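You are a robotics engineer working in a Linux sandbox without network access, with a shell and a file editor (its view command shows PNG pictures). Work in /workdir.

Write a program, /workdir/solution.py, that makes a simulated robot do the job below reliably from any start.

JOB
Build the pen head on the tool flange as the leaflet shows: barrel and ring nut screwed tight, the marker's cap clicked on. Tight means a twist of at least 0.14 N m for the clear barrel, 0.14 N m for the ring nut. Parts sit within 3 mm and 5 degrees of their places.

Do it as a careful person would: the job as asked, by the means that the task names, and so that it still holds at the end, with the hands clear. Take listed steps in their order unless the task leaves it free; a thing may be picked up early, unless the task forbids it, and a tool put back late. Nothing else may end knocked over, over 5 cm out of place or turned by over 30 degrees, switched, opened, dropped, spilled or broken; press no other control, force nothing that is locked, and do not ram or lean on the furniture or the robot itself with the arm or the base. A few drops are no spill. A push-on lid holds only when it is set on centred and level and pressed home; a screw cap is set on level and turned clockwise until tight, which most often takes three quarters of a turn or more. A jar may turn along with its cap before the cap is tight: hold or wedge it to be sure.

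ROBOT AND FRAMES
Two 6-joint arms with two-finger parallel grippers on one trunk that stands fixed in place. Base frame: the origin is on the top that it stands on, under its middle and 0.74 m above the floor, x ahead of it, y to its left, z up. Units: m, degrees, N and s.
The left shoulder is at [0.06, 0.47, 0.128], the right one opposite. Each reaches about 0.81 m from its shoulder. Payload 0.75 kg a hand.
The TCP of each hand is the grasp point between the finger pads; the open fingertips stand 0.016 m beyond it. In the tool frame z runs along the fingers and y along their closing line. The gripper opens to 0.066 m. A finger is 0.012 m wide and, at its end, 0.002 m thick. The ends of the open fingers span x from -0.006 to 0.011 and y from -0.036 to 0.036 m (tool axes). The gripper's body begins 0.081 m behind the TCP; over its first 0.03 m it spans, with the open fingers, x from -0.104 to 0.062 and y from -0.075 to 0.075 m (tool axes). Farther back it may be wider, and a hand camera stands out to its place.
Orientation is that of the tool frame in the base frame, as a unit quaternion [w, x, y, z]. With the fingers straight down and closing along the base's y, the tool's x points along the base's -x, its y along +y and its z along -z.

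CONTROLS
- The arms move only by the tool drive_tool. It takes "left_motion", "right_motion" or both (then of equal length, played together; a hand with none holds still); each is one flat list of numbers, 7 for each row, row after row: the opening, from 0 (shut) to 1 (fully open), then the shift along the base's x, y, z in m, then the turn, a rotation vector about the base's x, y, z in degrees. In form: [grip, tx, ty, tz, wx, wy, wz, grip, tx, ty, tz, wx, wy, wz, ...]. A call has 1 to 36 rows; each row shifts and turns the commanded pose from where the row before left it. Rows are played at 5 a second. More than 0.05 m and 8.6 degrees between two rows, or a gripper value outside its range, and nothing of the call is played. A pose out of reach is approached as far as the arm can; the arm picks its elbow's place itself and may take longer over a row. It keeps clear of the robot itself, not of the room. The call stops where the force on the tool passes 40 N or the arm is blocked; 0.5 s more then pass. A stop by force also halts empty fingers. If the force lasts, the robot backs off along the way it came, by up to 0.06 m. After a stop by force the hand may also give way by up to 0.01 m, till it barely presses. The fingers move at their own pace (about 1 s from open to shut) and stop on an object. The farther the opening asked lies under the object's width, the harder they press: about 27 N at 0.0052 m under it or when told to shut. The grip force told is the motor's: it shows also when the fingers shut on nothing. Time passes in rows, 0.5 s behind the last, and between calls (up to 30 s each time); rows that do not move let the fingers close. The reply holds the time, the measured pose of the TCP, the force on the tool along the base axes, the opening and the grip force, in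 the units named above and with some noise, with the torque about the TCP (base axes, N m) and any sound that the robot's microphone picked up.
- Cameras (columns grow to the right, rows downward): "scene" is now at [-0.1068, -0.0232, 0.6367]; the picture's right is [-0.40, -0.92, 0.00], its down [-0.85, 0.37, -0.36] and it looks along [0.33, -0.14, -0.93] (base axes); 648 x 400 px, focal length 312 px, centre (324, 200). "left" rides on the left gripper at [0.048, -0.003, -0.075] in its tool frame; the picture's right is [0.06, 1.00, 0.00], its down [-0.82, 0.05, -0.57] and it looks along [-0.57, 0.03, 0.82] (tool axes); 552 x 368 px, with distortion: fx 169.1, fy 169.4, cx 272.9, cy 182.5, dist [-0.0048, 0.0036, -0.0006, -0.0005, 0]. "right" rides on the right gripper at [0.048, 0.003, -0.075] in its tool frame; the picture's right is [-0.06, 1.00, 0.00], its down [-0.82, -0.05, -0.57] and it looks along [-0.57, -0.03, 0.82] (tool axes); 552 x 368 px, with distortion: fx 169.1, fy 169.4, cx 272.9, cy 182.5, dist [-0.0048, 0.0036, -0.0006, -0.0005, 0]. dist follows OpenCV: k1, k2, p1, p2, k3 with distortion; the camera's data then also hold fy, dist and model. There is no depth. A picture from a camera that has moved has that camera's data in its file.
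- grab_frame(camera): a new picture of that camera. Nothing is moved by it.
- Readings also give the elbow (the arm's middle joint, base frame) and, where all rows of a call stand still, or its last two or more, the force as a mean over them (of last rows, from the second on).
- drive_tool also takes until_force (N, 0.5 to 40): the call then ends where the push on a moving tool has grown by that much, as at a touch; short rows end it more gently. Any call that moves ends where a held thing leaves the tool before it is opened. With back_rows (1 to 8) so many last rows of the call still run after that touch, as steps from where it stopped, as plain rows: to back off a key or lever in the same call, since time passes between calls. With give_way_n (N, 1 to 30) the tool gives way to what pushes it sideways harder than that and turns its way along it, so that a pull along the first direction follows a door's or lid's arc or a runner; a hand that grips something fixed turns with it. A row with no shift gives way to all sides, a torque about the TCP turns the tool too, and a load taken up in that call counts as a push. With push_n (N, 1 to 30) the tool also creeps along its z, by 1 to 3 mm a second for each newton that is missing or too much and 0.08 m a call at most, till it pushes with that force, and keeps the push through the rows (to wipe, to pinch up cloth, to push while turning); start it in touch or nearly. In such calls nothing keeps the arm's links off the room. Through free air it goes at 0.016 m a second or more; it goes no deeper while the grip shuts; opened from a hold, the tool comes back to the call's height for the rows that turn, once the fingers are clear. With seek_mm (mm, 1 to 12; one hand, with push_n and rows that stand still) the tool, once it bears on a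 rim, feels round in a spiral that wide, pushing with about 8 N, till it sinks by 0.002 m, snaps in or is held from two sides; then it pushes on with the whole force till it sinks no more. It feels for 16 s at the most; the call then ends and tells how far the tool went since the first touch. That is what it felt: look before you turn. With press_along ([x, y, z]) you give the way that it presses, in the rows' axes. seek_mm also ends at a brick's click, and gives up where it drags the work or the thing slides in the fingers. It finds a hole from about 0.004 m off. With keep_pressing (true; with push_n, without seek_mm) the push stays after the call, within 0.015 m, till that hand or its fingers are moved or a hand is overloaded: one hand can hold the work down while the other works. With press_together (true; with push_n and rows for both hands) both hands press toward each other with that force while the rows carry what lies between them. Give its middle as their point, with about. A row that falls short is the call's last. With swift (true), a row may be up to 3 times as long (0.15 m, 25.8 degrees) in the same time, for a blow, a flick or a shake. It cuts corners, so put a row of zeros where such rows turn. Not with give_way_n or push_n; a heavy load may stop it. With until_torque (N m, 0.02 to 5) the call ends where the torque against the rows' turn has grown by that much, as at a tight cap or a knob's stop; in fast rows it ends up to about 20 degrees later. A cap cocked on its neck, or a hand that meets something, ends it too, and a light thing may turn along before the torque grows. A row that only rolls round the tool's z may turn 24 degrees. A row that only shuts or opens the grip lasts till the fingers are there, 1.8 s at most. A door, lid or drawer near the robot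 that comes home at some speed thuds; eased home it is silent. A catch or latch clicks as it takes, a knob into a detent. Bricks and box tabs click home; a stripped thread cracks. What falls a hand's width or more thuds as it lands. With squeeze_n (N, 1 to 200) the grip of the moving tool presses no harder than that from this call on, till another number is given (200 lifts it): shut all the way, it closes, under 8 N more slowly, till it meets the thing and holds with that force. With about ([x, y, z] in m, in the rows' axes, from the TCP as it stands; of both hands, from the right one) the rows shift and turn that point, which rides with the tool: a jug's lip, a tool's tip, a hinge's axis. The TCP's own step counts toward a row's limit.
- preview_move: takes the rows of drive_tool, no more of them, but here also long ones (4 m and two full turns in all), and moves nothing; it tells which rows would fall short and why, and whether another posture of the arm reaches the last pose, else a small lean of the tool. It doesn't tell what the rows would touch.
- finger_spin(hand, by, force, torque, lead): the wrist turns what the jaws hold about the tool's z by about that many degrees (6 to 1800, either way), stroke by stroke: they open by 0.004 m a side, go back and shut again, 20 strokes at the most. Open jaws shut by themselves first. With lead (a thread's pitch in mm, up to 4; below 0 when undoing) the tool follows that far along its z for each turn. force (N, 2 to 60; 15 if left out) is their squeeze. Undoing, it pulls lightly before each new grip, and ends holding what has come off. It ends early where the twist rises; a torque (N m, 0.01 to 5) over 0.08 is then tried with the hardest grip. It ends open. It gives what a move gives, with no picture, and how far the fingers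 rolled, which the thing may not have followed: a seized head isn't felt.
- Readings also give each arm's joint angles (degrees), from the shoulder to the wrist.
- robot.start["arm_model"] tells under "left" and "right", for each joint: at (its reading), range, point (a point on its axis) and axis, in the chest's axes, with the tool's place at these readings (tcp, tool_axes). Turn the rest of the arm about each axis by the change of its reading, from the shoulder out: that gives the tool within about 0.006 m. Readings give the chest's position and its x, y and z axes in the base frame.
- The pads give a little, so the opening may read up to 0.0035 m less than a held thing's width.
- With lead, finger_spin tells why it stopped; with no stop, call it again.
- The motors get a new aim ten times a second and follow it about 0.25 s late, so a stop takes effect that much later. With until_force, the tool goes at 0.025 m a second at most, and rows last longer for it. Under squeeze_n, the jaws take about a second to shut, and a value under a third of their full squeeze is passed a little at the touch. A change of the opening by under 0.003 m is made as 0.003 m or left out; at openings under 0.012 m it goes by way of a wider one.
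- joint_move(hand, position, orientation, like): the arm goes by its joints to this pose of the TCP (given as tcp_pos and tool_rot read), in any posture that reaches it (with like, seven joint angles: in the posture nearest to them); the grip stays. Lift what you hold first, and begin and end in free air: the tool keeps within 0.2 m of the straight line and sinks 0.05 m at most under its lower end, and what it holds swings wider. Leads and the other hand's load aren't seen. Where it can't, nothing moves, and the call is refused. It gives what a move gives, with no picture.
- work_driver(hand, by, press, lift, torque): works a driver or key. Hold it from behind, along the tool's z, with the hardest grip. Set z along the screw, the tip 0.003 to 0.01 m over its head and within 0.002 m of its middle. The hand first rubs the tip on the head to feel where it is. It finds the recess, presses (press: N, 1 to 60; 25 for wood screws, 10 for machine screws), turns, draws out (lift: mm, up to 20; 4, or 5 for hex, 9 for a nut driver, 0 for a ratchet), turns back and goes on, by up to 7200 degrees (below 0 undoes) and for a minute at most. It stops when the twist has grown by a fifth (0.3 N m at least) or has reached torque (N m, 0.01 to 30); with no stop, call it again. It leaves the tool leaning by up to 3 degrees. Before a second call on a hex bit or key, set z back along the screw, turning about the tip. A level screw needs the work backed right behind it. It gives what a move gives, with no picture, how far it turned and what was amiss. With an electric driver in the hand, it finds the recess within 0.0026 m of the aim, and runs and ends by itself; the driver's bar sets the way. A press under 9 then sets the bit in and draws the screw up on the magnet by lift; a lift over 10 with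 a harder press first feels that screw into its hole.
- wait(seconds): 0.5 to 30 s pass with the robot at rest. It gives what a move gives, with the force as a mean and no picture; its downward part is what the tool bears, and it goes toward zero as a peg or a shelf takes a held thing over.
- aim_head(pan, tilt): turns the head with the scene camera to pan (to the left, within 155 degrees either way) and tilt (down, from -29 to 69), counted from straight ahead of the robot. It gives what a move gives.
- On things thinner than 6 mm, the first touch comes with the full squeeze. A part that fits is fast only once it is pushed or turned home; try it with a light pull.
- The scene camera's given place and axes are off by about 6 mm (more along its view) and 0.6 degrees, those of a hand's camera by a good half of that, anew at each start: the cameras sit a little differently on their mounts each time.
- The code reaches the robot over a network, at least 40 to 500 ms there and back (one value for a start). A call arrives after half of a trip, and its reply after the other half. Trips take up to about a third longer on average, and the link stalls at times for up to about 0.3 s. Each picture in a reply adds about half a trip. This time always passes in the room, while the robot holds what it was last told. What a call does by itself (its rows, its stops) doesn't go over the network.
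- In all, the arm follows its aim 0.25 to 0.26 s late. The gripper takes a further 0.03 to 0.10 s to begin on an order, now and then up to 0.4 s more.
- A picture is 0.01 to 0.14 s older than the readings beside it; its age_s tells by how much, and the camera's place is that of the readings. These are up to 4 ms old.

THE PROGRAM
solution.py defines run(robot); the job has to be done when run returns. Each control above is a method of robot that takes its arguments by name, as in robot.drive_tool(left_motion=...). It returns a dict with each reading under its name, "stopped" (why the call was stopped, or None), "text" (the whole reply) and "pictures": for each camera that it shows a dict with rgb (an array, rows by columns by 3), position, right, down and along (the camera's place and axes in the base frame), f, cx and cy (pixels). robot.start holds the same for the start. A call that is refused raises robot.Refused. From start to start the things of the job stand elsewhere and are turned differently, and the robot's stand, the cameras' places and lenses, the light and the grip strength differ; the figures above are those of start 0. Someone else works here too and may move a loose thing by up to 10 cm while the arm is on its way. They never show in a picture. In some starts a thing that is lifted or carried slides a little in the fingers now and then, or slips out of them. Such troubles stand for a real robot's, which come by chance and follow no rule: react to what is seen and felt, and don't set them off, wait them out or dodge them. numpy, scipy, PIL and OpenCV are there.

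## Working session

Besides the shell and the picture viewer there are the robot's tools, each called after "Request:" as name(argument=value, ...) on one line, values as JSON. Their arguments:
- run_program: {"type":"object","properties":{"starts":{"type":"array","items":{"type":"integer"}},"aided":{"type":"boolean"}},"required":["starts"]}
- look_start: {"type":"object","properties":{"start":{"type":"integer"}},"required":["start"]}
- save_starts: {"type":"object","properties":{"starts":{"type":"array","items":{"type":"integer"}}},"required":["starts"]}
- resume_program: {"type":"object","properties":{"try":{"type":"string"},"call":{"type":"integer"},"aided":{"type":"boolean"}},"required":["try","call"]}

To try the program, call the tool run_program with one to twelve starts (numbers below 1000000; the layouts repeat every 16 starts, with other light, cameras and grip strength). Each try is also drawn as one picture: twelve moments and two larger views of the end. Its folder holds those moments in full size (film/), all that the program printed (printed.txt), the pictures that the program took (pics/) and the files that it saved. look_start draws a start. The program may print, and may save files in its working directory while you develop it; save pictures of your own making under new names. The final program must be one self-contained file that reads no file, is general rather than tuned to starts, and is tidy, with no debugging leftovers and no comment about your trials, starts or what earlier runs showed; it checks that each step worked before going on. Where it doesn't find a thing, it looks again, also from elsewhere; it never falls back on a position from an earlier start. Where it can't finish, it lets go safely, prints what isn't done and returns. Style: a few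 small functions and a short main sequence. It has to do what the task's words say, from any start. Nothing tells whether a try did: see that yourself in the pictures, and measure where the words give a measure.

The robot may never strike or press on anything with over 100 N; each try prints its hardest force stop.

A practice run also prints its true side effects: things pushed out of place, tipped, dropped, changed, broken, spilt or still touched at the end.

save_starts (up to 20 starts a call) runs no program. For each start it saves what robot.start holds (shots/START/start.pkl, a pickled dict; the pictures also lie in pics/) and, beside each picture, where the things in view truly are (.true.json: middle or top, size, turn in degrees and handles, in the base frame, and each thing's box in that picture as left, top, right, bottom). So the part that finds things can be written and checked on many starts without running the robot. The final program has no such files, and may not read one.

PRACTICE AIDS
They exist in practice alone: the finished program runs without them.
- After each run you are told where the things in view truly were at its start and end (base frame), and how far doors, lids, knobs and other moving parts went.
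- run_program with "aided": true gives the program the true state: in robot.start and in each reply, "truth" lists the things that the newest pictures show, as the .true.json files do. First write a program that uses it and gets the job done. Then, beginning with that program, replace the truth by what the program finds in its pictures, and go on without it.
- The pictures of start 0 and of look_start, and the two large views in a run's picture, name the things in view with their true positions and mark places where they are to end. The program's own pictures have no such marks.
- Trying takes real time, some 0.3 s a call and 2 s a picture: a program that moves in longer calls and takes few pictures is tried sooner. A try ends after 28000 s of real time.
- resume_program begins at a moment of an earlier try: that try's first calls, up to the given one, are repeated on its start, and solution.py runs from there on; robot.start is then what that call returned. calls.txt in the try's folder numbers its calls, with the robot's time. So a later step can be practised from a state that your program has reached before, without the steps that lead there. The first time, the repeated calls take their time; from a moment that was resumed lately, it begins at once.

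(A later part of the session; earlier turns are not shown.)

```bash
cd /workdir && cat src/c_shapes.py src/d_vision.py src/d_zparts.py
```

```text
# ---------------------------------------------------------------- shapes

class Solid:
    """A convex piece of a thing, from its corners in mm. Without a material it only hides what is behind it."""

    def __init__(self, corners, material=None):
        self.corners, self.material = np.array(corners, float) * MM, material
        self.faces = np.unique(ConvexHull(self.corners).equations.round(8), axis=0)


def lathe(material, *rings, at=(0, 0), sides=32):
    """A round solid from (radius, height) pairs."""
    around = np.arange(sides) * 2 * np.pi / sides
    return Solid([(at[0] + r * np.cos(a), at[1] + r * np.sin(a), z) for r, z in rings for a in around], material)


def rod(material, radius, low, high, **where):
    return lathe(material, (radius, low), (radius, high), **where)


def block(material, xs, ys, zs):
    return Solid(list(itertools.product(xs, ys, zs)), material)


def taper(material, *sections):
    """A solid from rectangular sections: (x range, y range, z)."""
    return Solid([(x, y, z) for xs, ys, z in sections for x in xs for y in ys], material)


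def fingers(width):
    sections = (((-2.5, 8.8), (-0.3, 2), 17.5), ((-17, 27.5), (5.5, 24), -44), ((-18, 23), (6, 25), -80))
    return [taper(None, *[(xs, side * (np.array(ys) + width / MM / 2), z) for xs, ys, z in sections]) for side in (1, -1)]


PALM = [block(None, (-24, 26), (-75, 75), (-103, -80)), rod(None, 40, -225, -103, sides=8),
        block(None, (-106, -30), (-26, 26), (-138, -92)), block(None, (25, 62), (-10, 10), (-92, -68))]
FLANGE = [block('blue', (-45, 45), (-50, 50), (0, 12.2)), rod(None, 31, 12.2, 21.8), rod('metal', 31.1, 21.8, 22, sides=48),
          *[rod('metal', 4.1, 15, 15.2, at=at, sides=16) for at in itertools.product((-36, 36), (-41, 41))],
          rod('brass', 9.9, 22, 33.5), rod(None, 5.5, 33.5, 52)]
STAND = [block('black', (-20, 20), (-53, 53), (0, 40)), block(None, (-11, 11), (-75, 75), (0, 6))]
LEAFLET = [taper('white', ((0, 2), (-212, 212), 0), ((151, 153), (-212, 212), 265)),
           taper(None, ((4, 195), (-208, 208), 0), ((152, 156), (-208, 208), 262))]
WALL = [block(None, (435, 500), (-700, 700), (0, 700))]
TRUNK = [rod(None, 52, 0, 45, sides=12), rod(None, 42, 45, 95, sides=12),
         taper(None, ((-22, 24), (-22, 22), 70), ((-240, -195), (-22, 22), 600)),
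         *[rod(None, radius, 0, height, at=(60, y), sides=12) for y in (-470, 470) for radius, height in ((92, 22), (66, 150))]]


# ---------------------------------------------------------------- seeing

TABLE_COLOUR = np.array([132.0, 148.0, 130.0])

# For each material, the mix of red, green and blue in which it stands out; with none, any change of colour counts.
CONTRAST = {
    'blue': (-1.0, 0.0, 0.0), 'metal': (1.0, 0.0, 0.0), 'brass': (1.0, 0.0, -1.0), 'orange': (0.8, -0.8, 0.0),
    'white': (0.6, 0.0, 0.4), 'black': (-0.3, -0.4, -0.3), 'purple': (0.5, -1.0, 0.5), 'teal': (-1.0, 1.0, 0.0),
    'clear': (-0.5, -0.5, 1.0), 'steel': (0.0, 0.0, 0.0), 'hole': (0.0, 0.0, 0.0),
}

GREYS = (None, 'white', 'metal', 'steel', 'black', 'clear', 'hole', 'purple')
LOOKALIKES = {'white': GREYS, 'steel': GREYS, 'teal': ('blue', 'white')}


class Body:
    """Something with a pose, and with how sure that pose is: mm along and degrees about its own axes."""

    def __init__(self, solids, pose, shift=0.0, tilt=0.0):
        self.solids = solids
        self.believe(pose, shift, tilt)

    def believe(self, pose, shift=0.0, tilt=0.0):
        self.pose = self.prior = pose
        self.doubt = np.r_[np.broadcast_to(shift, 3) * MM, np.broadcast_to(tilt, 3) * DEG] + 1e-6
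        return self

    @property
    def place(self):
        return self.pose[:3, 3]

    @property
    def axis(self):
        return self.pose[:3, 2]

    def at(self, height):
        return self.place + self.axis * height


class View(Body):
    """A picture, balanced on the table's green, and its camera."""

    def __init__(self, picture, pose, arm=None):
        super().__init__([], pose)
        self.arm = arm
        self.focal = np.array([picture['f'], picture.get('fy', picture['f'])])
        self.centre = np.array([picture['cx'], picture['cy']])
        self.lens = np.array(picture.get('dist', np.zeros(5)), float)
        rgb = picture['rgb'].astype(np.float32)
        self.image = cv2.GaussianBlur(rgb * (TABLE_COLOUR / table_colour(rgb)).astype(np.float32), (0, 0), 0.7)
        self.fingers = [] if arm is None else [Body(fingers(arm.width), arm.pose)]

    def project(self, points):
        local = (points - self.place) @ self.pose[:3, :3]
        x, y = np.moveaxis(local[..., :2] / np.maximum(local[..., 2:], 5 * MM), -1, 0)
        k1, k2, p1, p2, _ = self.lens
        r2 = np.minimum(x * x + y * y, 5)
        radial = 1 + k1 * r2 + k2 * r2 * r2
        bent = [x * radial + 2 * p1 * x * y + p2 * (r2 + 2 * x * x), y * radial + p1 * (r2 + 2 * y * y) + 2 * p2 * x * y]
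        return np.stack(bent, -1) * self.focal + self.centre

    def rays(self, pixels):
        flat = ((np.asarray(pixels, float) - self.centre) / self.focal).reshape(-1, 1, 2)
        flat = cv2.undistortPoints(flat, np.eye(3), self.lens)[:, 0]
        return (np.c_[flat, np.ones(len(flat))] @ self.pose[:3, :3].T).reshape(*np.shape(pixels)[:-1], 3)

    def on_level(self, pixels, height):
        rays = self.rays(pixels)
        return self.place + rays * (height - self.place[2]) / rays[..., 2:]

    def flow(self, points):
        """Pixels moved per metre that each point moves, as 2 by 3 matrices."""
        return np.stack([self.project(points + d) - self.project(points) for d in np.eye(3) * 1e-5], -1) / 1e-5

    def inside(self, pixels, margin=3):
        return np.all((pixels > margin) & (pixels < np.array(self.image.shape[1::-1]) - 1 - margin), axis=-1)


def table_colour(rgb):
    small = cv2.resize(rgb, None, fx=0.25, fy=0.25, interpolation=cv2.INTER_AREA).reshape(-1, 3) + 1
    red, green, blue = np.log(small).T
    usable = (small[:, 1] > 60) & (small[:, 1] < 250) & (np.abs(red - blue) < 0.35)
    greenness = np.where(usable, green - (red + blue) / 2, -1)
    return np.median(small[greenness >= np.percentile(greenness, 95)], axis=0)


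def sample(image, pixels):
    pixels = pixels.astype(np.float32)
    return cv2.remap(image, pixels[..., 0], pixels[..., 1], cv2.INTER_LINEAR, borderMode=cv2.BORDER_REPLICATE)


def likeness(colours, material):
    """From 0 to 1, how much these colours look like a material."""
    def ramp(value, none, full):
        return np.clip((value - none) / (full - none), 0, 1)

    level = colours.mean(-1) + 8
    red, blue = (colours[..., 0] - colours[..., 1]) / level, (colours[..., 2] - colours[..., 1]) / level
    grey = ramp(red + blue, -0.21, -0.09) * ramp(np.abs(red) + np.abs(blue), 0.35, 0.2)
    return {
        'orange': ramp(red, 0.4, 0.65) * ramp(blue, 0, -0.2), 'brass': ramp(blue, -0.22, -0.42) * ramp(red, 0.65, 0.48),
        'purple': ramp(red, 0.08, 0.25) * ramp(blue, 0.15, 0.4), 'teal': ramp(red, -0.22, -0.38) * ramp(level, 50, 80),
        'white': grey * ramp(level, 130, 160), 'steel': grey * ramp(level, 40, 70),
        'clear': ramp(blue - red, 0.02, 0.08) * ramp(level, 80, 105), 'black': ramp(level, 110, 75), 'hole': level / -45,
    }[material]


def first_hit(view, pixels, bodies, through=('clear',)):
    """For each pixel, the solid that is seen there, or None."""
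    rays = view.rays(pixels)
    nearest, seen = np.full(len(rays), np.inf), np.full(len(rays), None)
    for body in bodies:
        eye, local = apply(inverse(body.pose), view.place), rays @ body.pose[:3, :3]
        for solid in body.solids:
            if solid.material in through:
                continue
            corners = apply(body.pose, solid.corners)
            box, behind = view.project(corners), ((corners - view.place) @ view.axis).min() < 0.01
            near = np.flatnonzero(behind | np.all((pixels > box.min(0) - 2) & (pixels < box.max(0) + 2), axis=1))
            slope = local[near] @ solid.faces[:, :3].T + 1e-12
            reach = -(solid.faces[:, :3] @ eye + solid.faces[:, 3]) / slope
            enter, leave = np.where(slope < 0, reach, 0).max(1), np.where(slope > 0, reach, np.inf).min(1)
            hit = (0 < enter) & (enter < leave) & (enter < nearest[near])
            nearest[near[hit]], seen[near[hit]] = enter[hit], solid
    return seen


class Outline:
    """Points on the visible borders of a body's solids in one view, with their outward normals in the picture."""

    def __init__(self, view, body, scene, through=('clear',)):
        self.view, self.body = view, body
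        points, normals, owners = [], [], []
        for solid in body.solids:
            if solid.material in (None, *through):
                continue
            pixels = view.project(apply(body.pose, solid.corners))
            ring = cv2.convexHull(pixels.astype(np.float32), returnPoints=False)[:, 0]
            ring = np.r_[ring, ring[0]]
            sides = np.diff(pixels[ring], axis=0)
            marks = np.r_[0, np.cumsum(np.linalg.norm(sides, axis=1))]
            stops = np.linspace(0, marks[-1], int(np.clip(marks[-1] / 2, 8, 160)), endpoint=False) + 0.1
            points.append(np.transpose([np.interp(stops, marks, c) for c in solid.corners[ring].T]))
            normals.append(unit(sides[np.clip(np.searchsorted(marks, stops) - 1, 0, len(sides) - 1)]) @ [[0, -1], [1, 0]])
            owners += [solid] * len(stops)
        points, normals = np.vstack(points), np.vstack(normals)
        pixels = view.project(apply(body.pose, points))
        flanks = np.r_[pixels - 0.5 * normals, pixels + 2 * normals]
        inner, outer = np.split(first_hit(view, flanks, scene + view.fingers, through), 2)
        keep = view.inside(pixels) & [a is s and (b is None or b.material != s.material)
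                                      for s, a, b in zip(owners, inner, outer)]
        self.points, self.normals = points[keep], normals[keep]
        self.materials = np.array([s.material for s in owners])[keep]
        self.mix = np.array([CONTRAST[s.material] for s in owners], np.float32)[keep]

    @property
    def world(self):
        return apply(self.body.pose, self.points)

    def shades(self, pixels, outside):
        """How much each point's material stands out at these pixels (one row of them a point) from the outside."""
        change = sample(self.view.image, pixels) - sample(self.view.image, outside)
        any_change = 50 * np.tanh(np.linalg.norm(change - 0.6 * change.mean(-1, keepdims=True), axis=-1) / 50)
        return np.where(self.mix.any(1, keepdims=True), np.einsum('nkc,nc->nk', change, self.mix), any_change)

    def find_edges(self, reach):
        """Look along the normals for the nearest strong fall of contrast."""
        pixels = self.view.project(self.world)
        steps = np.arange(-reach - 1, reach + 1.1, 0.25)
        across = pixels[:, None] + self.normals[:, None] * steps[:, None]
        shades = self.shades(across, across[:, -1:])
        fall, steps = shades[:, :-4] - shades[:, 4:], steps[2:-2]
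        best = np.argmax(fall * np.exp(-0.5 * (steps / reach) ** 2), axis=1)
        strength = fall[np.arange(len(best)), best]
        weights = np.maximum(fall - 0.6 * strength[:, None], 0) * (np.abs(steps - steps[best, None]) < 1.6) + 1e-9
        self.edges = pixels + self.normals * ((weights @ steps) / weights.sum(1))[:, None]
        self.trust = np.clip((strength - 2) / 6, 0, 1)

    def misses(self):
        return np.sum((self.view.project(self.world) - self.edges) * self.normals, axis=1)

    def flanks(self, shifts, inward, outward):
        """Pixels just inside and just outside each point, for each of many shifts of the body."""
        pixels = self.view.project(self.world)[:, None] + np.einsum('nij,kj->nki', self.view.flow(self.world), shifts)
        return pixels - inward * self.normals[:, None], pixels + outward * self.normals[:, None]

    def response(self, shifts):
        """The summed edge strength for each shift."""
        return np.clip(self.shades(*self.flanks(shifts, 1.5, 1.5)) / 25, -0.5, 1).sum(0)

    def match(self, shifts):
        """For each shift, how far each material's colour is inside its outline and not outside. One material scores
        up to 1; each further one adds to that if it is there and takes away if it is not."""
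        inner, outer = (sample(self.view.image, pixels) for pixels in self.flanks(shifts, 1.3, 2))
        score = 0.3
        for material in set(self.materials):
            own = self.materials == material
            gain = np.clip(likeness(inner[own], material) - likeness(outer[own], material), -1, 1)
            score += gain.sum(0) / (own.sum() + 1) - 0.3
        return score


def outlines(views, bodies, scene):
    found = [Outline(view, body, scene) for view in views for body in bodies]
    return [outline for outline in found if len(outline.points)]


def lattice(spans, step):
    return np.array(list(itertools.product(*[np.arange(-(s // step), s // step + 1) * step for s in spans]))) * MM


def slide(views, body, others, spans, step):
    """Shift a body to where its outline meets the strongest edges; spans and step in mm, along the base's axes."""
    grid, seen = lattice(spans, step), outlines(views, [body], [body, *others])
    if seen:
        body.pose = moved(body.pose, grid[np.argmax(sum(outline.response(grid) for outline in seen))])


def fit(views, bodies, others=(), reaches=(4, 3, 2, 1.5, 1.5)):
    """Adjust cameras and bodies, each within its doubt, until outlines lie on edges. Each body gets its support:
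    the share of its outline that does."""
    movers = [*views, *bodies]
    slot = {mover: slice(6 * i, 6 * i + 6) for i, mover in enumerate(movers)}
    for reach in reaches:
        seen = outlines(views, bodies, [*bodies, *others])
        for outline in seen:
            outline.find_edges(reach)
        for _ in range(3):
            normal, pull = np.zeros((6 * len(movers),) * 2), np.zeros(6 * len(movers))
            for mover in movers:
                own = np.kron(np.eye(2), mover.prior[:3, :3].T) / mover.doubt[:, None]
                normal[slot[mover], slot[mover]] = own.T @ own
                pull[slot[mover]] = own.T @ own @ pose_gap(mover.prior, mover.pose)
            for outline in seen:
                world, misses = outline.world, outline.misses()
                slope = np.einsum('ni,nij->nj', outline.normals, outline.view.flow(world))
                rows = np.zeros((len(world), len(pull)))
                for mover, sign in ((outline.body, 1), (outline.view, -1)):
                    rows[:, slot[mover]] = sign * np.c_[slope, np.cross(world - mover.place, slope)]
                weights = 2 * outline.trust / (1 + (4 * misses / reach) ** 2)
                normal += rows.T @ (rows * weights[:, None])
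                pull -= rows.T @ (weights * misses)
            change = np.linalg.solve(normal, pull)
            for mover in movers:
                mover.pose = moved(mover.pose, *np.split(change[slot[mover]], 2))
    for body in bodies:
        hits = [outline.trust * (np.abs(outline.misses()) < 0.8) for outline in seen if outline.body is body]
        body.support = np.concatenate(hits).mean() if sum(map(len, hits)) >= 8 else 0.0
    return seen


# ---------------------------------------------------------------- finding things

class Part(Body):
    """A loose round part; its origin is the middle of its lower end. Sizes are given in mm.

    colour, mark: its most telling material and how far up that is. waist: how thick it is where it is held.
    pinch: how far up the fingertips go. gates: the heights at which its lower end passes over or into something
    on its way down. rest: the height at which it then stops. seat: its height once it is screwed or pressed home.
    slopes: the degrees by which its axis may rise when it lies on its side."""

    def __init__(self, name, solids, colour, mark, waist, pinch, gates, rest, seat=None, slopes=(0,)):
        super().__init__(solids, frame())
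        self.name, self.colour, self.gates, self.slopes = name, colour, np.array(gates) * MM, np.array(slopes) * DEG
        self.mark, self.waist, self.pinch, self.rest, self.seat = np.array([mark, waist, pinch, rest, seat or rest]) * MM
        self.corners = np.vstack([solid.corners for solid in solids])
        self.length, self.radius = self.corners[:, 2].max(), self.corners[:, 1].max()
        self.patch = max(np.ptp(solid.corners, axis=0).max() for solid in solids if solid.material == colour) * 0.4
        self.is_long, self.is_faint = self.length > 0.09, colour == 'steel'
        self.known, self.is_set_in, self.is_upset, self.mishaps = False, False, False, []

    @property
    def ends(self):
        return np.array([self.place, self.at(self.length)])

    def is_endwise(self, hand):
        """Whether the fingers of a hand at this pose close on its two ends."""
        return abs(hand[:3, 1] @ self.axis) > 0.7

    def width_in(self, hand):
        return self.length if self.is_endwise(hand) else self.waist

    def lowest(self, pose):
        return apply(pose, self.corners)[:, 2].min()

    def rests(self):
        """The poses in which it may rest on the bench, with its mark over the origin."""
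        yaws = np.arange(0, 360, 6 if self.is_long else 15) * DEG
        lying = [heading(yaw) + np.tan(slope) * UP for yaw in yaws for slope in self.slopes]
        poses = [frame(), frame(turn([np.pi, 0, 0]))] + [along((0, 0, 0), axis) for axis in lying]
        return [moved(pose, -pose[:3, 2] * self.mark * [1, 1, 0] - UP * self.lowest(pose)) for pose in poses]


def make_parts():
    """The parts, in the order of the leaflet."""
    return [
        Part('spring', [rod('steel', 8.1, 0, 24)],
             'steel', mark=12, waist=16.5, pinch=12, gates=[52], rest=32),
        Part('plunger', [lathe('brass', (9.6, 0), (10.4, 1), (10.4, 24)), rod('hole', 7.2, 24, 24.1)],
             'brass', mark=12, waist=21, pinch=12, gates=[56], rest=56),
        Part('barrel', [rod('black', 18, 0, 16), rod('clear', 12.5, 16, 88), rod('brass', 15, 88, 100)],
             'brass', mark=94, waist=30, pinch=82, gates=[80, 33], rest=26.5, seat=22, slopes=[-2]),
        Part('marker', [lathe('black', (5, 0), (6.2, 15.4)), rod(None, 6.3, 15.4, 19.6), rod('teal', 6.3, 19.6, 58.7),
                        rod(None, 6.3, 58.7, 62.6), lathe('black', (6.3, 62.6), (6.3, 90), (5.4, 105), (2.8, 119.5)),
                        lathe('purple', (2.3, 119.5), (1.8, 124), (0.7, 128))],
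             'teal', mark=39, waist=13, pinch=72, gates=[122, 80], rest=62),
        Part('bush', [rod('white', 11, 0, 8), rod('white', 14.5, 8, 16), rod('hole', 7.3, 16, 16.1), rod('hole', 7.3, -0.1, 0)],
             'white', mark=14, waist=29, pinch=10.5, gates=[190, 122], rest=114, slopes=[0, 25]),
        Part('nut', [rod('orange', 20.1, 0, 20), rod('hole', 9.2, 20, 20.1), rod('hole', 15.5, -0.1, 0)],
             'orange', mark=16, waist=40, pinch=9, gates=[190, 130], rest=119, seat=114.5),
        Part('cap', [lathe('purple', (7.4, 0), (7, 43), (5.8, 46)), block('purple', (6, 9.4), (-2, 2), (7, 42)),
                     rod('hole', 6, -0.1, 0)],
             'purple', mark=23, waist=15, pinch=24, gates=[190], rest=157, seat=156),
    ]


def find_fixture(view, solids, middle, spans, others):
    """Something that stands on the bench nearly square to the robot."""
    tries = [Body(solids, frame(turn(UP * yaw * DEG), middle)) for yaw in (0, -4, 4)]
    for body in tries:
        slide([view], body, others, spans, 3)
        fit([view], [body.believe(body.pose, (10, 10, 0), (0, 0, 5))], others)
    return max(tries, key=lambda body: body.support)


def patches(view, part, others, count):
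    """The pixels where the part's colour stands out most as a patch of its size, away from things of like colour."""
    grid = lattice((260, 480, 0), 2).reshape(261, 481, 3) + [0.168 - 0.04 * part.is_long, 0, min(part.mark, part.radius)]
    pixels, steep = view.project(grid), unit(grid - view.place)[..., 2] < -0.5
    seen = likeness(sample(view.image, pixels), part.colour) * (view.inside(pixels) & steep)
    taken = np.zeros(seen.shape, np.uint8)
    if seen.any():
        alike = LOOKALIKES.get(part.colour, (part.colour, 'white'))
        hits = first_hit(view, pixels[seen > 0], others + view.fingers, through=())
        taken[seen > 0] = [hit is not None and hit.material in alike for hit in hits]
    seen[cv2.dilate(taken, np.ones((7, 7))) > 0] = 0
    core, wide = (cv2.GaussianBlur(seen, (0, 0), k * part.patch / (2 * MM)) for k in (0.8, 2))
    score = core - 1.5 * wide
    peaks = (score > 0.02) & (score == cv2.dilate(score, np.ones((11, 11))))
    return pixels[peaks][np.argsort(-score[peaks])][:count]


def rate(view, part, pose, others, span=4):
    """How well the part matches the picture near a pose, and the pose where it matches best."""
    body, shifts = Body(part.solids, pose), lattice((span, span, 0), 1)
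    outline = Outline(view, body, [body, *others], through=())
    if len(outline.points) < 6:
        return 0.0, pose
    scores = outline.match(shifts)
    return scores.max(), moved(pose, shifts[scores.argmax()])


def spot(view, part, others, count):
    """Where and how the part may be resting on the bench or on something flat: (score, pose) pairs, best first."""
    found = []
    for pixel in patches(view, part, others, count):
        under = first_hit(view, pixel[None], others)[0]
        floor = 0 if under is None or under.corners[:, 2].max() > 0.041 else under.corners[:, 2].max()
        poses = [moved(rest, view.on_level(pixel, floor + apply(rest, UP * part.mark)[2]) * [1, 1, 0] + UP * floor)
                 for rest in part.rests()]
        found.append(ranked(rate(view, part, pose, others) for pose in poses)[0])
    return ranked(found)


def crossing(views, points):
    """Where the rays from each view through its own point come nearest to one another, and how near."""
    across = [np.eye(3) - np.outer(ray, ray) for ray in unit([point - view.place for view, point in zip(views, points)])]
    middle = np.linalg.solve(sum(across), sum(plane @ point for plane, point in zip(across, points)))
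    return middle, 2 * np.linalg.norm(across[0] @ (middle - points[0]))


def identify(views, part, others):
    """How a part rests, be it on or against something, from pictures taken from two sides: a score and a pose."""
    def rated(pose):
        scores, poses = zip(*[rate(view, part, pose, others, 6) for view in views])
        mark, gap = crossing(views, [apply(each, UP * part.mark) for each in poses])
        pose = moved(pose, mark - apply(pose, UP * part.mark))
        return np.mean(scores) - 20 * max(gap - 3 * MM, 0) - 20 * max(-part.lowest(pose) - 3 * MM, 0), pose

    def pointing(mark, axis):
        return rated(along(mark - unit(axis) * part.mark, axis))

    seen = [[view.on_level(pixel, 0) for pixel in patches(view, part, others, 3)] for view in views]
    crossings = [crossing(views, points) for points in itertools.product(*seen)]
    marks = ranked((-apart(mark, part.at(part.mark)) - 3 * gap, mark) for mark, gap in crossings if gap < 15 * MM)
    if not marks:
        return 0.0, part.pose
    free = ranked(pointing(marks[0][1], heading(2.4 * k) + UP * np.tan(np.arcsin(k / 80))) for k in range(-79, 80))
    for step in (8 * DEG, 4 * DEG):
        free = ranked(pointing(apply(pose, UP * part.mark), pose[:3, :3] @ (x, y, 1)) for _, pose in free[:4]
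                      for x, y in itertools.product((-step, 0, step), repeat=2))
    flat = [rated(moved(rest, apply(free[0][1], UP * part.mark) * [1, 1, 0])) for rest in part.rests()]
    flat = [(score + 0.08, moved(pose, -UP * part.lowest(pose))) for score, pose in flat if part.lowest(pose) < 5 * MM]
    return ranked([free[0], *flat])[0]
```

```bash
cd /workdir && cat src/e_calib.py src/f_bench.py src/g_hands.py
```

```text
# ---------------------------------------------------------------- calibration

def sight_flange(view, flange, span):
    """The true pose of a hand's camera, from the flange in its picture."""
    guess = Body(FLANGE, flange.pose)
    slide([view], guess, [], (span, span, 0), 2)
    view.believe(moved(view.pose, rotation=swing(guess.place - view.place, flange.place - view.place)), 20, 8)
    fit([view], [flange.believe(flange.pose)], reaches=(7, 6, 4, 3, 2, 1.5, 1.5))
    return flange.support > 0.6


def adjust_arms(sightings, flange, first_mounts):
    """Joint offsets, camera mounts and the flange's place that explain where the cameras were seen to be."""
    arms, rough = list(first_mounts), flange.pose

    def use(x):
        for arm, own in zip(arms, x[3:].reshape(-1, 12)):
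            arm.offsets, arm.mount = own[:6], moved(first_mounts[arm], own[6:9], own[9:])
        flange.believe(moved(rough, (x[0], x[1], 0), x[2] * UP))

    def errors(x):
        use(x)
        gaps = [pose_gap(arm.forward(q + arm.offsets)[0] @ arm.mount @ seen, flange.pose) for arm, q, seen in sightings]
        return np.r_[np.ravel(gaps / np.r_[[0.4 * MM] * 3, 0.3 * DEG, 0.3 * DEG, 0.15 * DEG]), x / doubt]

    of_arm = np.r_[[0.5 * DEG] * 3, [2.5 * DEG] * 3, [3.5 * MM] * 3, [0.4 * DEG] * 3]
    doubt = np.r_[8 * MM, 8 * MM, 2 * DEG, np.tile(of_arm, len(arms))]
    use(least_squares(errors, np.zeros(len(doubt)), x_scale=doubt, loss='soft_l1', f_scale=2).x)


# Sideways offset from the flange, height, yaw and pitch of the calibration views.
SIGHTS = [(0.08, 0.20, 90, 0), (0.0, 0.17, 135, 0), (0.0, 0.14, 180, 0), (0.03, 0.12, 90, 0),
          (0.12, 0.17, 90, 30), (0.17, 0.19, 90, 5)]


def calibrate(arms, flange):
    sightings, first_mounts = [], {arm: arm.mount for arm in arms}
    for arm in arms:
        for aside, height, yaw, pitch in SIGHTS:
            arm.move(hand_pose(flange.place + [0, arm.side * aside, height], arm.side * yaw * DEG, pitch * DEG))
            view = arm.look()
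            if sight_flange(view, flange, 12 if arm.offsets.any() else 50):
                sightings.append((arm, arm.q, inverse(view.pose) @ flange.pose))
                adjust_arms(sightings, flange, first_mounts)
        arm.move(hand_pose(flange.place + [0, arm.side * 0.17, 0.25], arm.side * 90 * DEG))
        arm.move(hand_pose([0.17, arm.side * 0.33, 0.28], arm.side * 140 * DEG))
    return sightings


# ---------------------------------------------------------------- the bench

def fill(xs, ys, zs, pitch=15):
    return np.array(list(itertools.product(*[np.linspace(a, b, int((b - a) / pitch) + 2) for a, b in (xs, ys, zs)]))) * MM


Plan = collections.namedtuple('Plan', 'liking arm poses width', defaults=[None])
LIKELY = 0.3
PALM_POINTS = np.vstack([fill(*np.c_[solid.corners.min(0), solid.corners.max(0)] / MM) for solid in PALM])
PALM_POINTS = PALM_POINTS[(PALM_POINTS[:, 2] > -0.14) | (np.hypot(*PALM_POINTS[:, :2].T) < 0.043)]


def finger_points(width):
    ends = np.array([solid.corners.reshape(3, 4, 3) for solid in fingers(width)])
    return np.vstack([np.linspace(ends[:, k], ends[:, k + 1], count).reshape(-1, 3) for k, count in ((0, 12), (1, 4))])


def distance(points, bodies):
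    """How far each point is at least from all of these bodies."""
    nearest = np.full(len(points), np.inf)
    for body in bodies:
        local = apply(inverse(body.pose), points)
        for solid in body.solids:
            nearest = np.minimum(nearest, (local @ solid.faces[:, :3].T + solid.faces[:, 3]).max(1))
    return nearest


def raised(pose, height):
    return moved(pose, UP * max(height - pose[2, 3], 0))


class Bench:
    """The two arms and what is known to be around them."""

    def __init__(self, robot):
        self.robot = robot
        self.arms = left, right = Arm(robot, 'left'), Arm(robot, 'right')
        left.twin, right.twin = right, left
        self.parts = {part.name: part for part in make_parts()}
        self.fixtures = [Body(TRUNK + WALL, frame())]
        self.flange, self.head_mount = None, frame()
        self.built, self.racked = [], []

    def holder(self, part):
        return next((arm for arm in self.arms if arm.load is part), None)

    def is_over_flange(self, part):
        return apart(part.place, self.flange.place) < 0.015

    def hand(self, arm, pose=None):
        return Body(PALM + fingers(arm.width), arm.pose if pose is None else pose)

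    def things(self, *without):
        for arm in self.arms:
            if arm.load:
                arm.load.pose = arm.pose @ arm.hold
        return [body for body in self.fixtures + [part for part in self.parts.values() if part.known] if body not in without]

    def overview(self):
        picture = self.robot.grab_frame(camera='scene')['pictures']['scene']
        return View(picture, camera_pose(picture) @ self.head_mount)

    def room(self, arm, poses, bodies, width=None, floor=-1.0):
        """The least room left around the hand and its load at these poses; the palm needs more than the fingers."""
        near = finger_points(arm.width if width is None else width)
        if arm.load:
            near = np.vstack([near, apply(arm.hold, arm.load.corners[::4])])
        counts = len(near), len(PALM_POINTS), 10
        needs, floors = np.repeat([0, 8 * MM, 45 * MM], counts), np.repeat([floor, max(floor, 0), 0], counts)
        clouds = [np.vstack([apply(pose, np.vstack([near, PALM_POINTS])), arm.forearm(pose)]) for pose in poses]
        return min((np.minimum(distance(cloud, bodies), cloud[:, 2] - floors) - needs).min() for cloud in clouds)

    def routes(self, arm, goal):
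        """Routes to a pose that keep clear of everything: the wide ones, shortest first, then the narrow ones."""
        start, bodies = arm.pose, self.things(arm.load) + [self.hand(arm.twin)]
        enough = min(25 * MM, self.room(arm, [start, goal], bodies, floor=0.02) - 2 * MM)
        routes, narrow = [[goal]], []
        for height in (0.14, 0.19, 0.23, 0.27):
            up, over = raised(start, height), raised(goal, height)
            hub = hand_pose([0.15, arm.side * 0.25, max(up[2, 3], over[2, 3])], arm.side * 90 * DEG)
            routes += [[up, over, goal], [up, hub, over, goal], [moved(start, UP * 0.04), hub, moved(goal, UP * 0.04), goal]]
        for route in routes:
            postures = [arm.q, *map(arm.posture, route)]
            if all(q is not None for q in postures):
                poses = [pose for a, b in pairs(postures) for pose in arm.way(a + arm.offsets, b + arm.offsets, 0.02)]
                room = self.room(arm, poses, bodies, floor=0.02)
                if room >= enough:
                    yield route
                elif room >= 0:
                    narrow.append((room, route))
        yield from (route for _, route in ranked(narrow))

    def try_travel(self, arm, goal, *then):
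        """Go to a pose if the robot allows a route to it and on through further poses; returns whether it did."""
        route = next((route for route in itertools.islice(self.routes(arm, goal), 3) if arm.may(*route, *then)), [])
        for pose in route:
            if np.abs(pose_gap(pose, arm.pose)).max() > 5 * MM:
                if arm.move(pose)['stopped'] or np.linalg.norm(pose[:3, 3] - arm.pose[:3, 3]) > 0.03:
                    raise Trouble(f'the {arm.name} hand was stopped on its way')
        return bool(route)

    def travel(self, arm, goal):
        if not self.try_travel(arm, goal):
            raise Trouble(f'no free way for the {arm.name} hand')

    def begin(self, task, plans, bodies, floor=-1.0):
        """Go to the start of the best plan that can be carried out, and return it. Lack of room for the hand, opened
        to the plan's width, a wound-up wrist and mishaps are taken off a plan's liking, which is in metres."""
        queue = sorted((-plan.liking, False, index) for index, plan in enumerate(plans))
        while queue:
            cost, rated, index = heapq.heappop(queue)
            _, arm, poses, width = plans[index]
            if rated and width and arm.grip != min(width / FULL_OPENING, 1):
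                arm.open_to(width)
            if rated and self.try_travel(arm, *poses):
                return plans[index]
            if not rated and all(map(arm.can, poses)):
                room = self.room(arm, poses, bodies, width, floor)
                if room > -2 * MM:
                    cost += max(15 * MM - room, 0) + 1.5 * MM * abs(arm.posture(poses[0])[5])
                    heapq.heappush(queue, (cost + 0.015 * arm.mishaps_at(poses[-1]), True, index))
        raise Trouble(f'no room to {task}')

    def park(self, *arms):
        for arm in arms:
            goal = hand_pose([0.17, arm.side * 0.33, 0.28], arm.side * 140 * DEG)
            if np.linalg.norm(goal[:3, 3] - arm.pose[:3, 3]) > 0.03:
                self.travel(arm, goal)

    def survey(self):
        """Find the fixtures, and calibrate the arms and the head's camera on them."""
        for arm in self.arms:
            arm.move(raised(moved(arm.pose, [-0.03, (arm.shoulder[1] - arm.pose[1, 3]) / 4, 0]), 0.28))
        self.park(*self.arms)
        view = self.overview()
        self.flange = find_fixture(view, FLANGE, (0.14, 0, 0), (100, 160, 0), self.fixtures)
        if self.flange.support < 0.4:
            raise Trouble('the flange is not in sight')
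        stand = find_fixture(view, STAND, (0.14, -0.2, 0), (100, 120, 0), [self.flange, *self.fixtures])
        leaflet = find_fixture(view, LEAFLET, (0.25, 0, 0), (90, 150, 0), [self.flange, stand, *self.fixtures])
        given, seen_at = view.pose, self.flange.place
        calibrate(self.arms, self.flange)
        for body in (stand, leaflet):
            body.believe(moved(body.pose, self.flange.place - seen_at), (10, 10, 0), (0, 0, 3))
        view.believe(moved(given, self.flange.place - seen_at), 10, 0.7)
        fit([view], [self.flange, stand, leaflet], self.fixtures, reaches=(6, 5, 4, 3, 2, 1.5))
        self.head_mount = inverse(given) @ view.pose
        self.fixtures += [self.flange, stand, leaflet]
        for name, slot in (('marker', (0, 0.03, 0.004)), ('cap', (0, -0.03, 0.034))):
            self.parts[name].pose, self.parts[name].known = frame(pos=apply(stand.pose, slot)), True
            self.racked.append(self.parts[name])

    def note_mishap(self, part):
        """Remember how things stood when a step failed, so that the next try goes about it otherwise."""
        for thing in (*self.arms, part):
            thing.mishaps.append(thing.pose)
        part.is_upset = True

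    def find(self, view, part):
        """Look for a loose part in a picture; places where it could not be picked up count for less."""
        found = ranked((score - 0.25 * sum(apart(pose[:3, 3], other[:3, 3]) < 0.025 for other in part.mishaps), pose)
                       for score, pose in spot(view, part, self.things(part), 8))
        part.known = bool(found) and found[0][0] > LIKELY
        if part.known:
            part.pose = found[0][1]
        return part.known

    def take_stock(self):
        """See with the head where the loose parts are."""
        self.park(*self.arms)
        view = self.overview()
        loose = [part for part in self.parts.values() if part not in self.built + self.racked]
        for part in sorted(loose, key=lambda part: -part.radius):
            self.find(view, part)

    def search(self, part):
        """Look all over the bench with the hands' cameras."""
        for arm in self.arms:
            self.park(arm.twin)
            for x, aside, yaw in ((0.0, 0.25, 180), (0.2, 0.28, 135), (0.12, 0.1, 90), (0.0, 0.15, 90)):
                pose = hand_pose([x, arm.side * aside, 0.24], arm.side * yaw * DEG)
                if self.try_travel(arm, pose) and self.find(arm.look(), part):
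                    return self.park(arm)
        part.mishaps = []
        raise Trouble(f'the {part.name} is nowhere to be seen')


# ---------------------------------------------------------------- picking

PAD_MIDDLE = 2 * MM
FINGERTIP = 17 * MM
PLAY = 14 * MM
STRAIGHT = np.cos(15 * DEG)


def pinching(place, yaw, pitch=0.0, depth=0.0):
    """The hand's pose with the fingertips at a place or some way beyond it."""
    return hand_pose(place, yaw, pitch) @ frame(pos=(-PAD_MIDDLE, 0, depth - FINGERTIP))


def end_grasp(part, yaw):
    """The hand's pose, in the part's frame, for holding it from its upper end."""
    return pinching(UP * part.pinch, yaw)


def grasps(part, pitch):
    """The poses of this pitch in which the fingers close on a resting part, each with what speaks against it."""
    place, yaw = part.at(part.pinch), np.arctan2(part.axis[1], part.axis[0])
    if part.axis[2] > 0.9:
        place = part.at(part.pinch + 0.7 * min(part.length - part.pinch, 11 * MM) * abs(np.sin(pitch)))
    if abs(part.axis[2]) > 0.9:
        yaws = (-30, -15, 0, 15, 30, 150, 165, 180, 195, 210) if part.name == 'cap' else range(0, 360, 10)
        options = [(0.0, pinching(place, yaw * DEG, pitch)) for yaw in yaws]
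    else:
        holds = [(0.0, part.pinch, yaw), (0.08, part.length / 2, yaw + np.pi / 2)]
        if part.is_long:
            holds = [(0.0, part.pinch - 0.032, yaw), (0.004, part.pinch - 0.045, yaw), (0.04, 0.8 * part.length, yaw)]
        options = [(flaw + 2 * shallow, pinching(part.at(height), way + back, pitch, 5 * MM - shallow))
                   for flaw, height, way in holds for back in (0, np.pi) for shallow in (0, 3.5 * MM)]
    return [(flaw, moved(pose, UP * max(2 * MM - apply(pose, finger_points(0))[:, 2].min(), 0))) for flaw, pose in options]


def over(grasp, part, clearance=30 * MM):
    """The pose straight above a grasp in which the fingertips are clear of the part."""
    top = apply(part.pose, part.corners)[:, 2].max()
    return moved(grasp, UP * (top + clearance - apply(grasp, finger_points(0))[:, 2].min()))


def hover(bench, part, arms):
    """Bring an open hand over the part, to take it as nearly from its upper end as there is room for.
    Returns the arm and the grasp in the part's frame."""
    plans = []
    for arm, pitch in itertools.product(arms, np.arange(-50, 51, 10) * DEG):
        for flaw, grasp in grasps(part, pitch):
            straightness = -grasp[:3, 2] @ part.axis
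            if part.is_long and part.axis[2] < 0.9 or part.is_endwise(grasp):
                straightness = np.cos(pitch)
            liking = 0.06 * straightness + 5 * MM * (straightness > STRAIGHT) - 0.03 * apart(grasp[:3, 3], arm.shoulder)
            plans.append(Plan(liking - flaw, arm, [over(grasp, part), moved(grasp, -UP * 2 * MM)], part.width_in(grasp) + PLAY))
    plan = bench.begin(f'take the {part.name}', plans, bench.things(part))
    return plan.arm, inverse(part.pose) @ moved(plan.poses[1], UP * 2 * MM)


def look_around(bench, part):
    """Pictures of a part from two sides, with nothing before it and the hand clear of it however it rests."""
    views, arms, bodies, middle = [], bench.arms, bench.things(part), part.at(part.length / 2)
    sweep = Body([rod(None, part.length / MM / 2 + 15, 0, part.length / MM + 25, sides=8)], frame(pos=middle * [1, 1, 0]))
    stances = list(itertools.product(np.arange(0, 360, 30) * DEG, (40 * DEG, 30 * DEG, 18 * DEG), (0.14, 0.18, 0.23, 0.28)))
    for _ in range(2):
        plans = []
        for arm, (yaw, slant, away) in itertools.product(arms, stances):
            sight = np.linspace(middle, middle + away * unit(UP + np.tan(slant) * heading(yaw)), 20)
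            pose = hand_pose(middle, yaw, slant - 15 * DEG)
            novelty = sum(abs(np.cross(heading(yaw), unit((view.place - middle) * [1, 1, 0]))[2]) for view in views)
            liking = 0.04 * novelty + 0.04 * slant - 0.2 * away - 0.03 * apart(middle, arm.shoulder)
            liking += 5 * min(distance(sight[3:], bodies).min(), 12 * MM)
            plans.append(Plan(liking, arm, [moved(pose, sight[-1] - (pose @ arm.mount)[:3, 3])], FULL_OPENING))
        arm = bench.begin(f'look at the {part.name}', plans, bodies + [sweep]).arm
        views, arms = views + [arm.look()], [arm]
    bench.park(arm)
    return views


def examine(bench, part):
    """Make out how a part rests that has fallen or been put down."""
    score, pose = identify(look_around(bench, part), part, bench.things(part))
    if score < LIKELY:
        raise Trouble(f'the {part.name} is not where it was seen')
    part.pose = pose


def refine(bench, arm, part):
    """Find a resting part in a hand's picture; returns how far its ends are from where they were thought to be."""
    view, others, before = arm.look(), bench.things(part), part.ends
    if part in bench.racked:
        slide([view], part, others, (12, 12, 0), 1)
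    else:
        score, pose = rate(view, part, part.pose, others, 10)
        if score < LIKELY:
            raise Trouble(f'the {part.name} is no longer where it was seen')
        part.pose = pose
    standing = abs(part.axis[2]) > 0.9
    fit([view], [part.believe(part.pose, (3, 3, 1) if standing else 2, 0.1 if standing else (5, 5, 0))], others)
    if part in bench.racked and part.support < 0.3:
        bench.racked.remove(part)
        raise Trouble(f'the {part.name} is not in its stand')
    return np.linalg.norm(part.ends - before, axis=1).max()


def approach(bench, part):
    """Hover over a part, lower and lower, until it is seen where it is thought to be; returns the arm and the grasp."""
    arm, grasp = hover(bench, part, bench.arms)
    if bench.is_over_flange(part):
        return arm, part.pose @ grasp
    refine(bench, arm, part)
    for _ in range(3):
        grasp = hover(bench, part, [arm])[1]
        arm.settle(over(part.pose @ grasp, part, 8 * MM), 1.5 * MM)
        if refine(bench, arm, part) < 4 * MM:
            return arm, part.pose @ grasp
    raise Trouble(f'the {part.name} cannot be made out')


def glide(arm, goal, stride, patience=8 * MM):
    """Move up or down in short steps, steering back to the vertical through a pose at each.
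    Returns False, with the push taken off again, if the hand falls behind because something stops it."""
    owed = 0.0
    for _ in range(80):
        gap, height = pose_gap(goal, arm.pose), arm.pose[2, 3]
        if abs(gap[2]) < 1.5 * MM:
            return True
        gap[2] = np.clip(gap[2], -stride, stride)
        arm.nudge(gap)
        behind = gap[2] - (arm.pose[2, 3] - height)
        owed = owed + behind if behind / gap[2] > 0.5 else 0.0
        if abs(owed) > patience:
            arm.drive([np.r_[-UP * owed * 0.7, 0, 0, 0]])
            break
    return False


def close_on(arm, part, squeeze=200):
    arm.open_to(0, squeeze_n=squeeze)
    if not -(8 if part.is_long else 4) * MM < arm.width - part.width_in(arm.pose) < 4 * MM:
        part.pose = frame() if part.is_faint else part.pose
        raise Trouble(f'the fingers missed the {part.name}')


def centred(arm, part):
    """A part's pose in the hand once the closing fingers have pushed it into their middle."""
    hold = inverse(arm.pose) @ part.pose
    hold = moved(hold, rotation=swing(hold[:3, 2], hold[:3, 2] * ([0, 1, 0] if part.is_endwise(arm.pose) else [1, 0, 1])))
    return moved(hold, (0, -apply(hold, UP * part.length / 2)[1], 0))


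def pick(bench, part):
    """Take hold of a part, and lift it unless it is in its place on the flange."""
    arm, grasp = approach(bench, part)
    arm.settle(over(grasp, part, 6 * MM), 1.5 * MM)
    if not glide(arm, grasp, 6 * MM) and arm.pose[2, 3] > grasp[2, 3] + 4 * MM:
        raise Trouble(f'the fingers were stopped above the {part.name}')
    arm.settle(grasp, 0.8 * MM, 6)
    close_on(arm, part)
    arm.load, arm.hold = part, centred(arm, part)
    bench.racked = [other for other in bench.racked if other is not part]
    part.mishaps = []
    if not part.is_set_in:
        glide(arm, moved(grasp, UP * 45 * MM), 12 * MM, 20 * MM)
    return arm


def let_go(arm, part):
    if arm.load:
        part.pose, arm.load = arm.pose @ arm.hold, None
    arm.open_to(part.width_in(arm.pose) + PLAY)


def put_down(bench, arm):
    """Set the load on a free spot of the bench, as near to upright as the hand can lean and the part can stand."""
    part, bodies, plans = arm.load, bench.things(arm.load), []
    lean = 0.0 if part.is_endwise(arm.pose) else np.arctan2(arm.hold[0, 2], -arm.hold[2, 2])
    spots = [np.array([x, arm.side * aside, 0]) for x in (0.02, 0.06, 0.1, 0.14, 0.18) for aside in (0.12, 0.16, 0.2, 0.24)]
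    for place in spots:
        liking = 0.3 * min(distance(place[None] + UP * 5 * MM, bodies)[0], 0.06) - 0.02 * apart(place, arm.foot)
        for quarters, yaw in itertools.product((-1, 1) if part.name == 'marker' else range(-2, 3), np.arange(0, 360, 30) * DEG):
            pitch = quarters * 90 * DEG - lean
            pose = pinching(place, yaw, np.clip(pitch, -50 * DEG, 50 * DEG))
            pose = moved(pose, -UP * part.lowest(pose @ arm.hold))
            flaw = 0.05 * abs(quarters) + max(abs(pitch) - 50 * DEG, 0) ** 2 + 0.01 * abs(np.sin(yaw)) * (quarters % 2)
            plans.append(Plan(liking - flaw, arm, [moved(pose, UP * 0.03), pose]))
    pose = bench.begin(f'put the {part.name} down', plans, bodies).poses[1]
    glide(arm, moved(pose, -UP * 2 * MM), 5 * MM, 7 * MM)
    let_go(arm, part)
    part.is_upset = True
    glide(arm, over(arm.pose, part), 12 * MM, 20 * MM)


# ---------------------------------------------------------------- handing over

def meetings(bench, giver):
    """Plans for showing the upper end of the load so that the other hand has room to take it."""
    part, taker, bodies = giver.load, giver.twin, bench.things(giver.load)
    for aside, roll in itertools.product((0.09, 0.04), np.arange(0, 360, 15) * DEG):
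        give = hand_pose(bench.flange.place + [0.02, aside, 0.21], giver.side * 90 * DEG, 45 * DEG) @ frame(turn(UP * roll))
        shown = give @ giver.hold
        if shown[2, 2] > 0.6 and giver.can(give):
            rooms = [bench.room(taker, plan.poses, bodies + [bench.hand(giver, give)], plan.width)
                     for plan in takings(taker, part, shown) if all(map(taker.can, plan.poses))]
            if rooms:
                yield Plan(min(max(rooms), 15 * MM) + 0.005 * shown[2, 2] + 0.02 * aside, giver, [give])


def takings(taker, part, shown):
    """Plans for taking a part that is held out at a pose."""
    ends = [shown @ end_grasp(part, yaw * DEG) for yaw in range(0, 360, 30)]
    return [Plan(0, taker, [moved(end, shown[:3, 2] * 0.05), end], part.waist + PLAY) for end in ends]


def measure_offered(bench, giver):
    """Look with both hands at a part that is held out; update how it is held, as the taking hand sees it."""
    part, views = giver.load, [giver.twin.look(), giver.look()]
    hands = [bench.hand(arm) for arm in bench.arms]
    part.pose = giver.pose @ giver.hold
    fit(views[1:], [part.believe(part.pose, 2, (3, 3, 0))], hands, reaches=(6, 4, 3, 2))
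    before = part.place
    slide(views[:1], part, hands, (6, 6, 6), 1)
    views[1].believe(moved(views[1].pose, part.place - before), 3, 1)
    fit(views, [part.believe(part.pose, 3, (3, 3, 0))], hands)
    giver.hold = inverse(giver.pose) @ part.pose


def hand_over(bench, giver):
    """Pass a long part that was picked up lying to the other hand, which holds it from its upper end."""
    part, taker, task = giver.load, giver.twin, f'hand the {giver.load.name} over'
    bench.begin(task, list(meetings(bench, giver)), bench.things(part))
    shown = giver.pose @ giver.hold
    grasp = inverse(shown) @ bench.begin(task, takings(taker, part, shown), bench.things(part) + [bench.hand(giver)]).poses[1]

    def take(short):
        return giver.pose @ giver.hold @ frame(pos=UP * short) @ grasp

    for short in (0.05, 0.03):
        taker.settle(take(short), 1.5 * MM)
        measure_offered(bench, giver)
    taker.settle(take(0.025), 1.5 * MM)
    taker.move(take(0), stride=8 * MM)
    taker.settle(take(0), 0.8 * MM)
    close_on(taker, part)
    taker.load, taker.hold, giver.load = part, inverse(taker.pose) @ giver.pose @ giver.hold, None
    giver.open_to(part.waist + 2 * PLAY)
    giver.move(giver.pose @ frame(pos=-0.07 * UP), stride=15 * MM)
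    bench.park(giver)
    return taker
```

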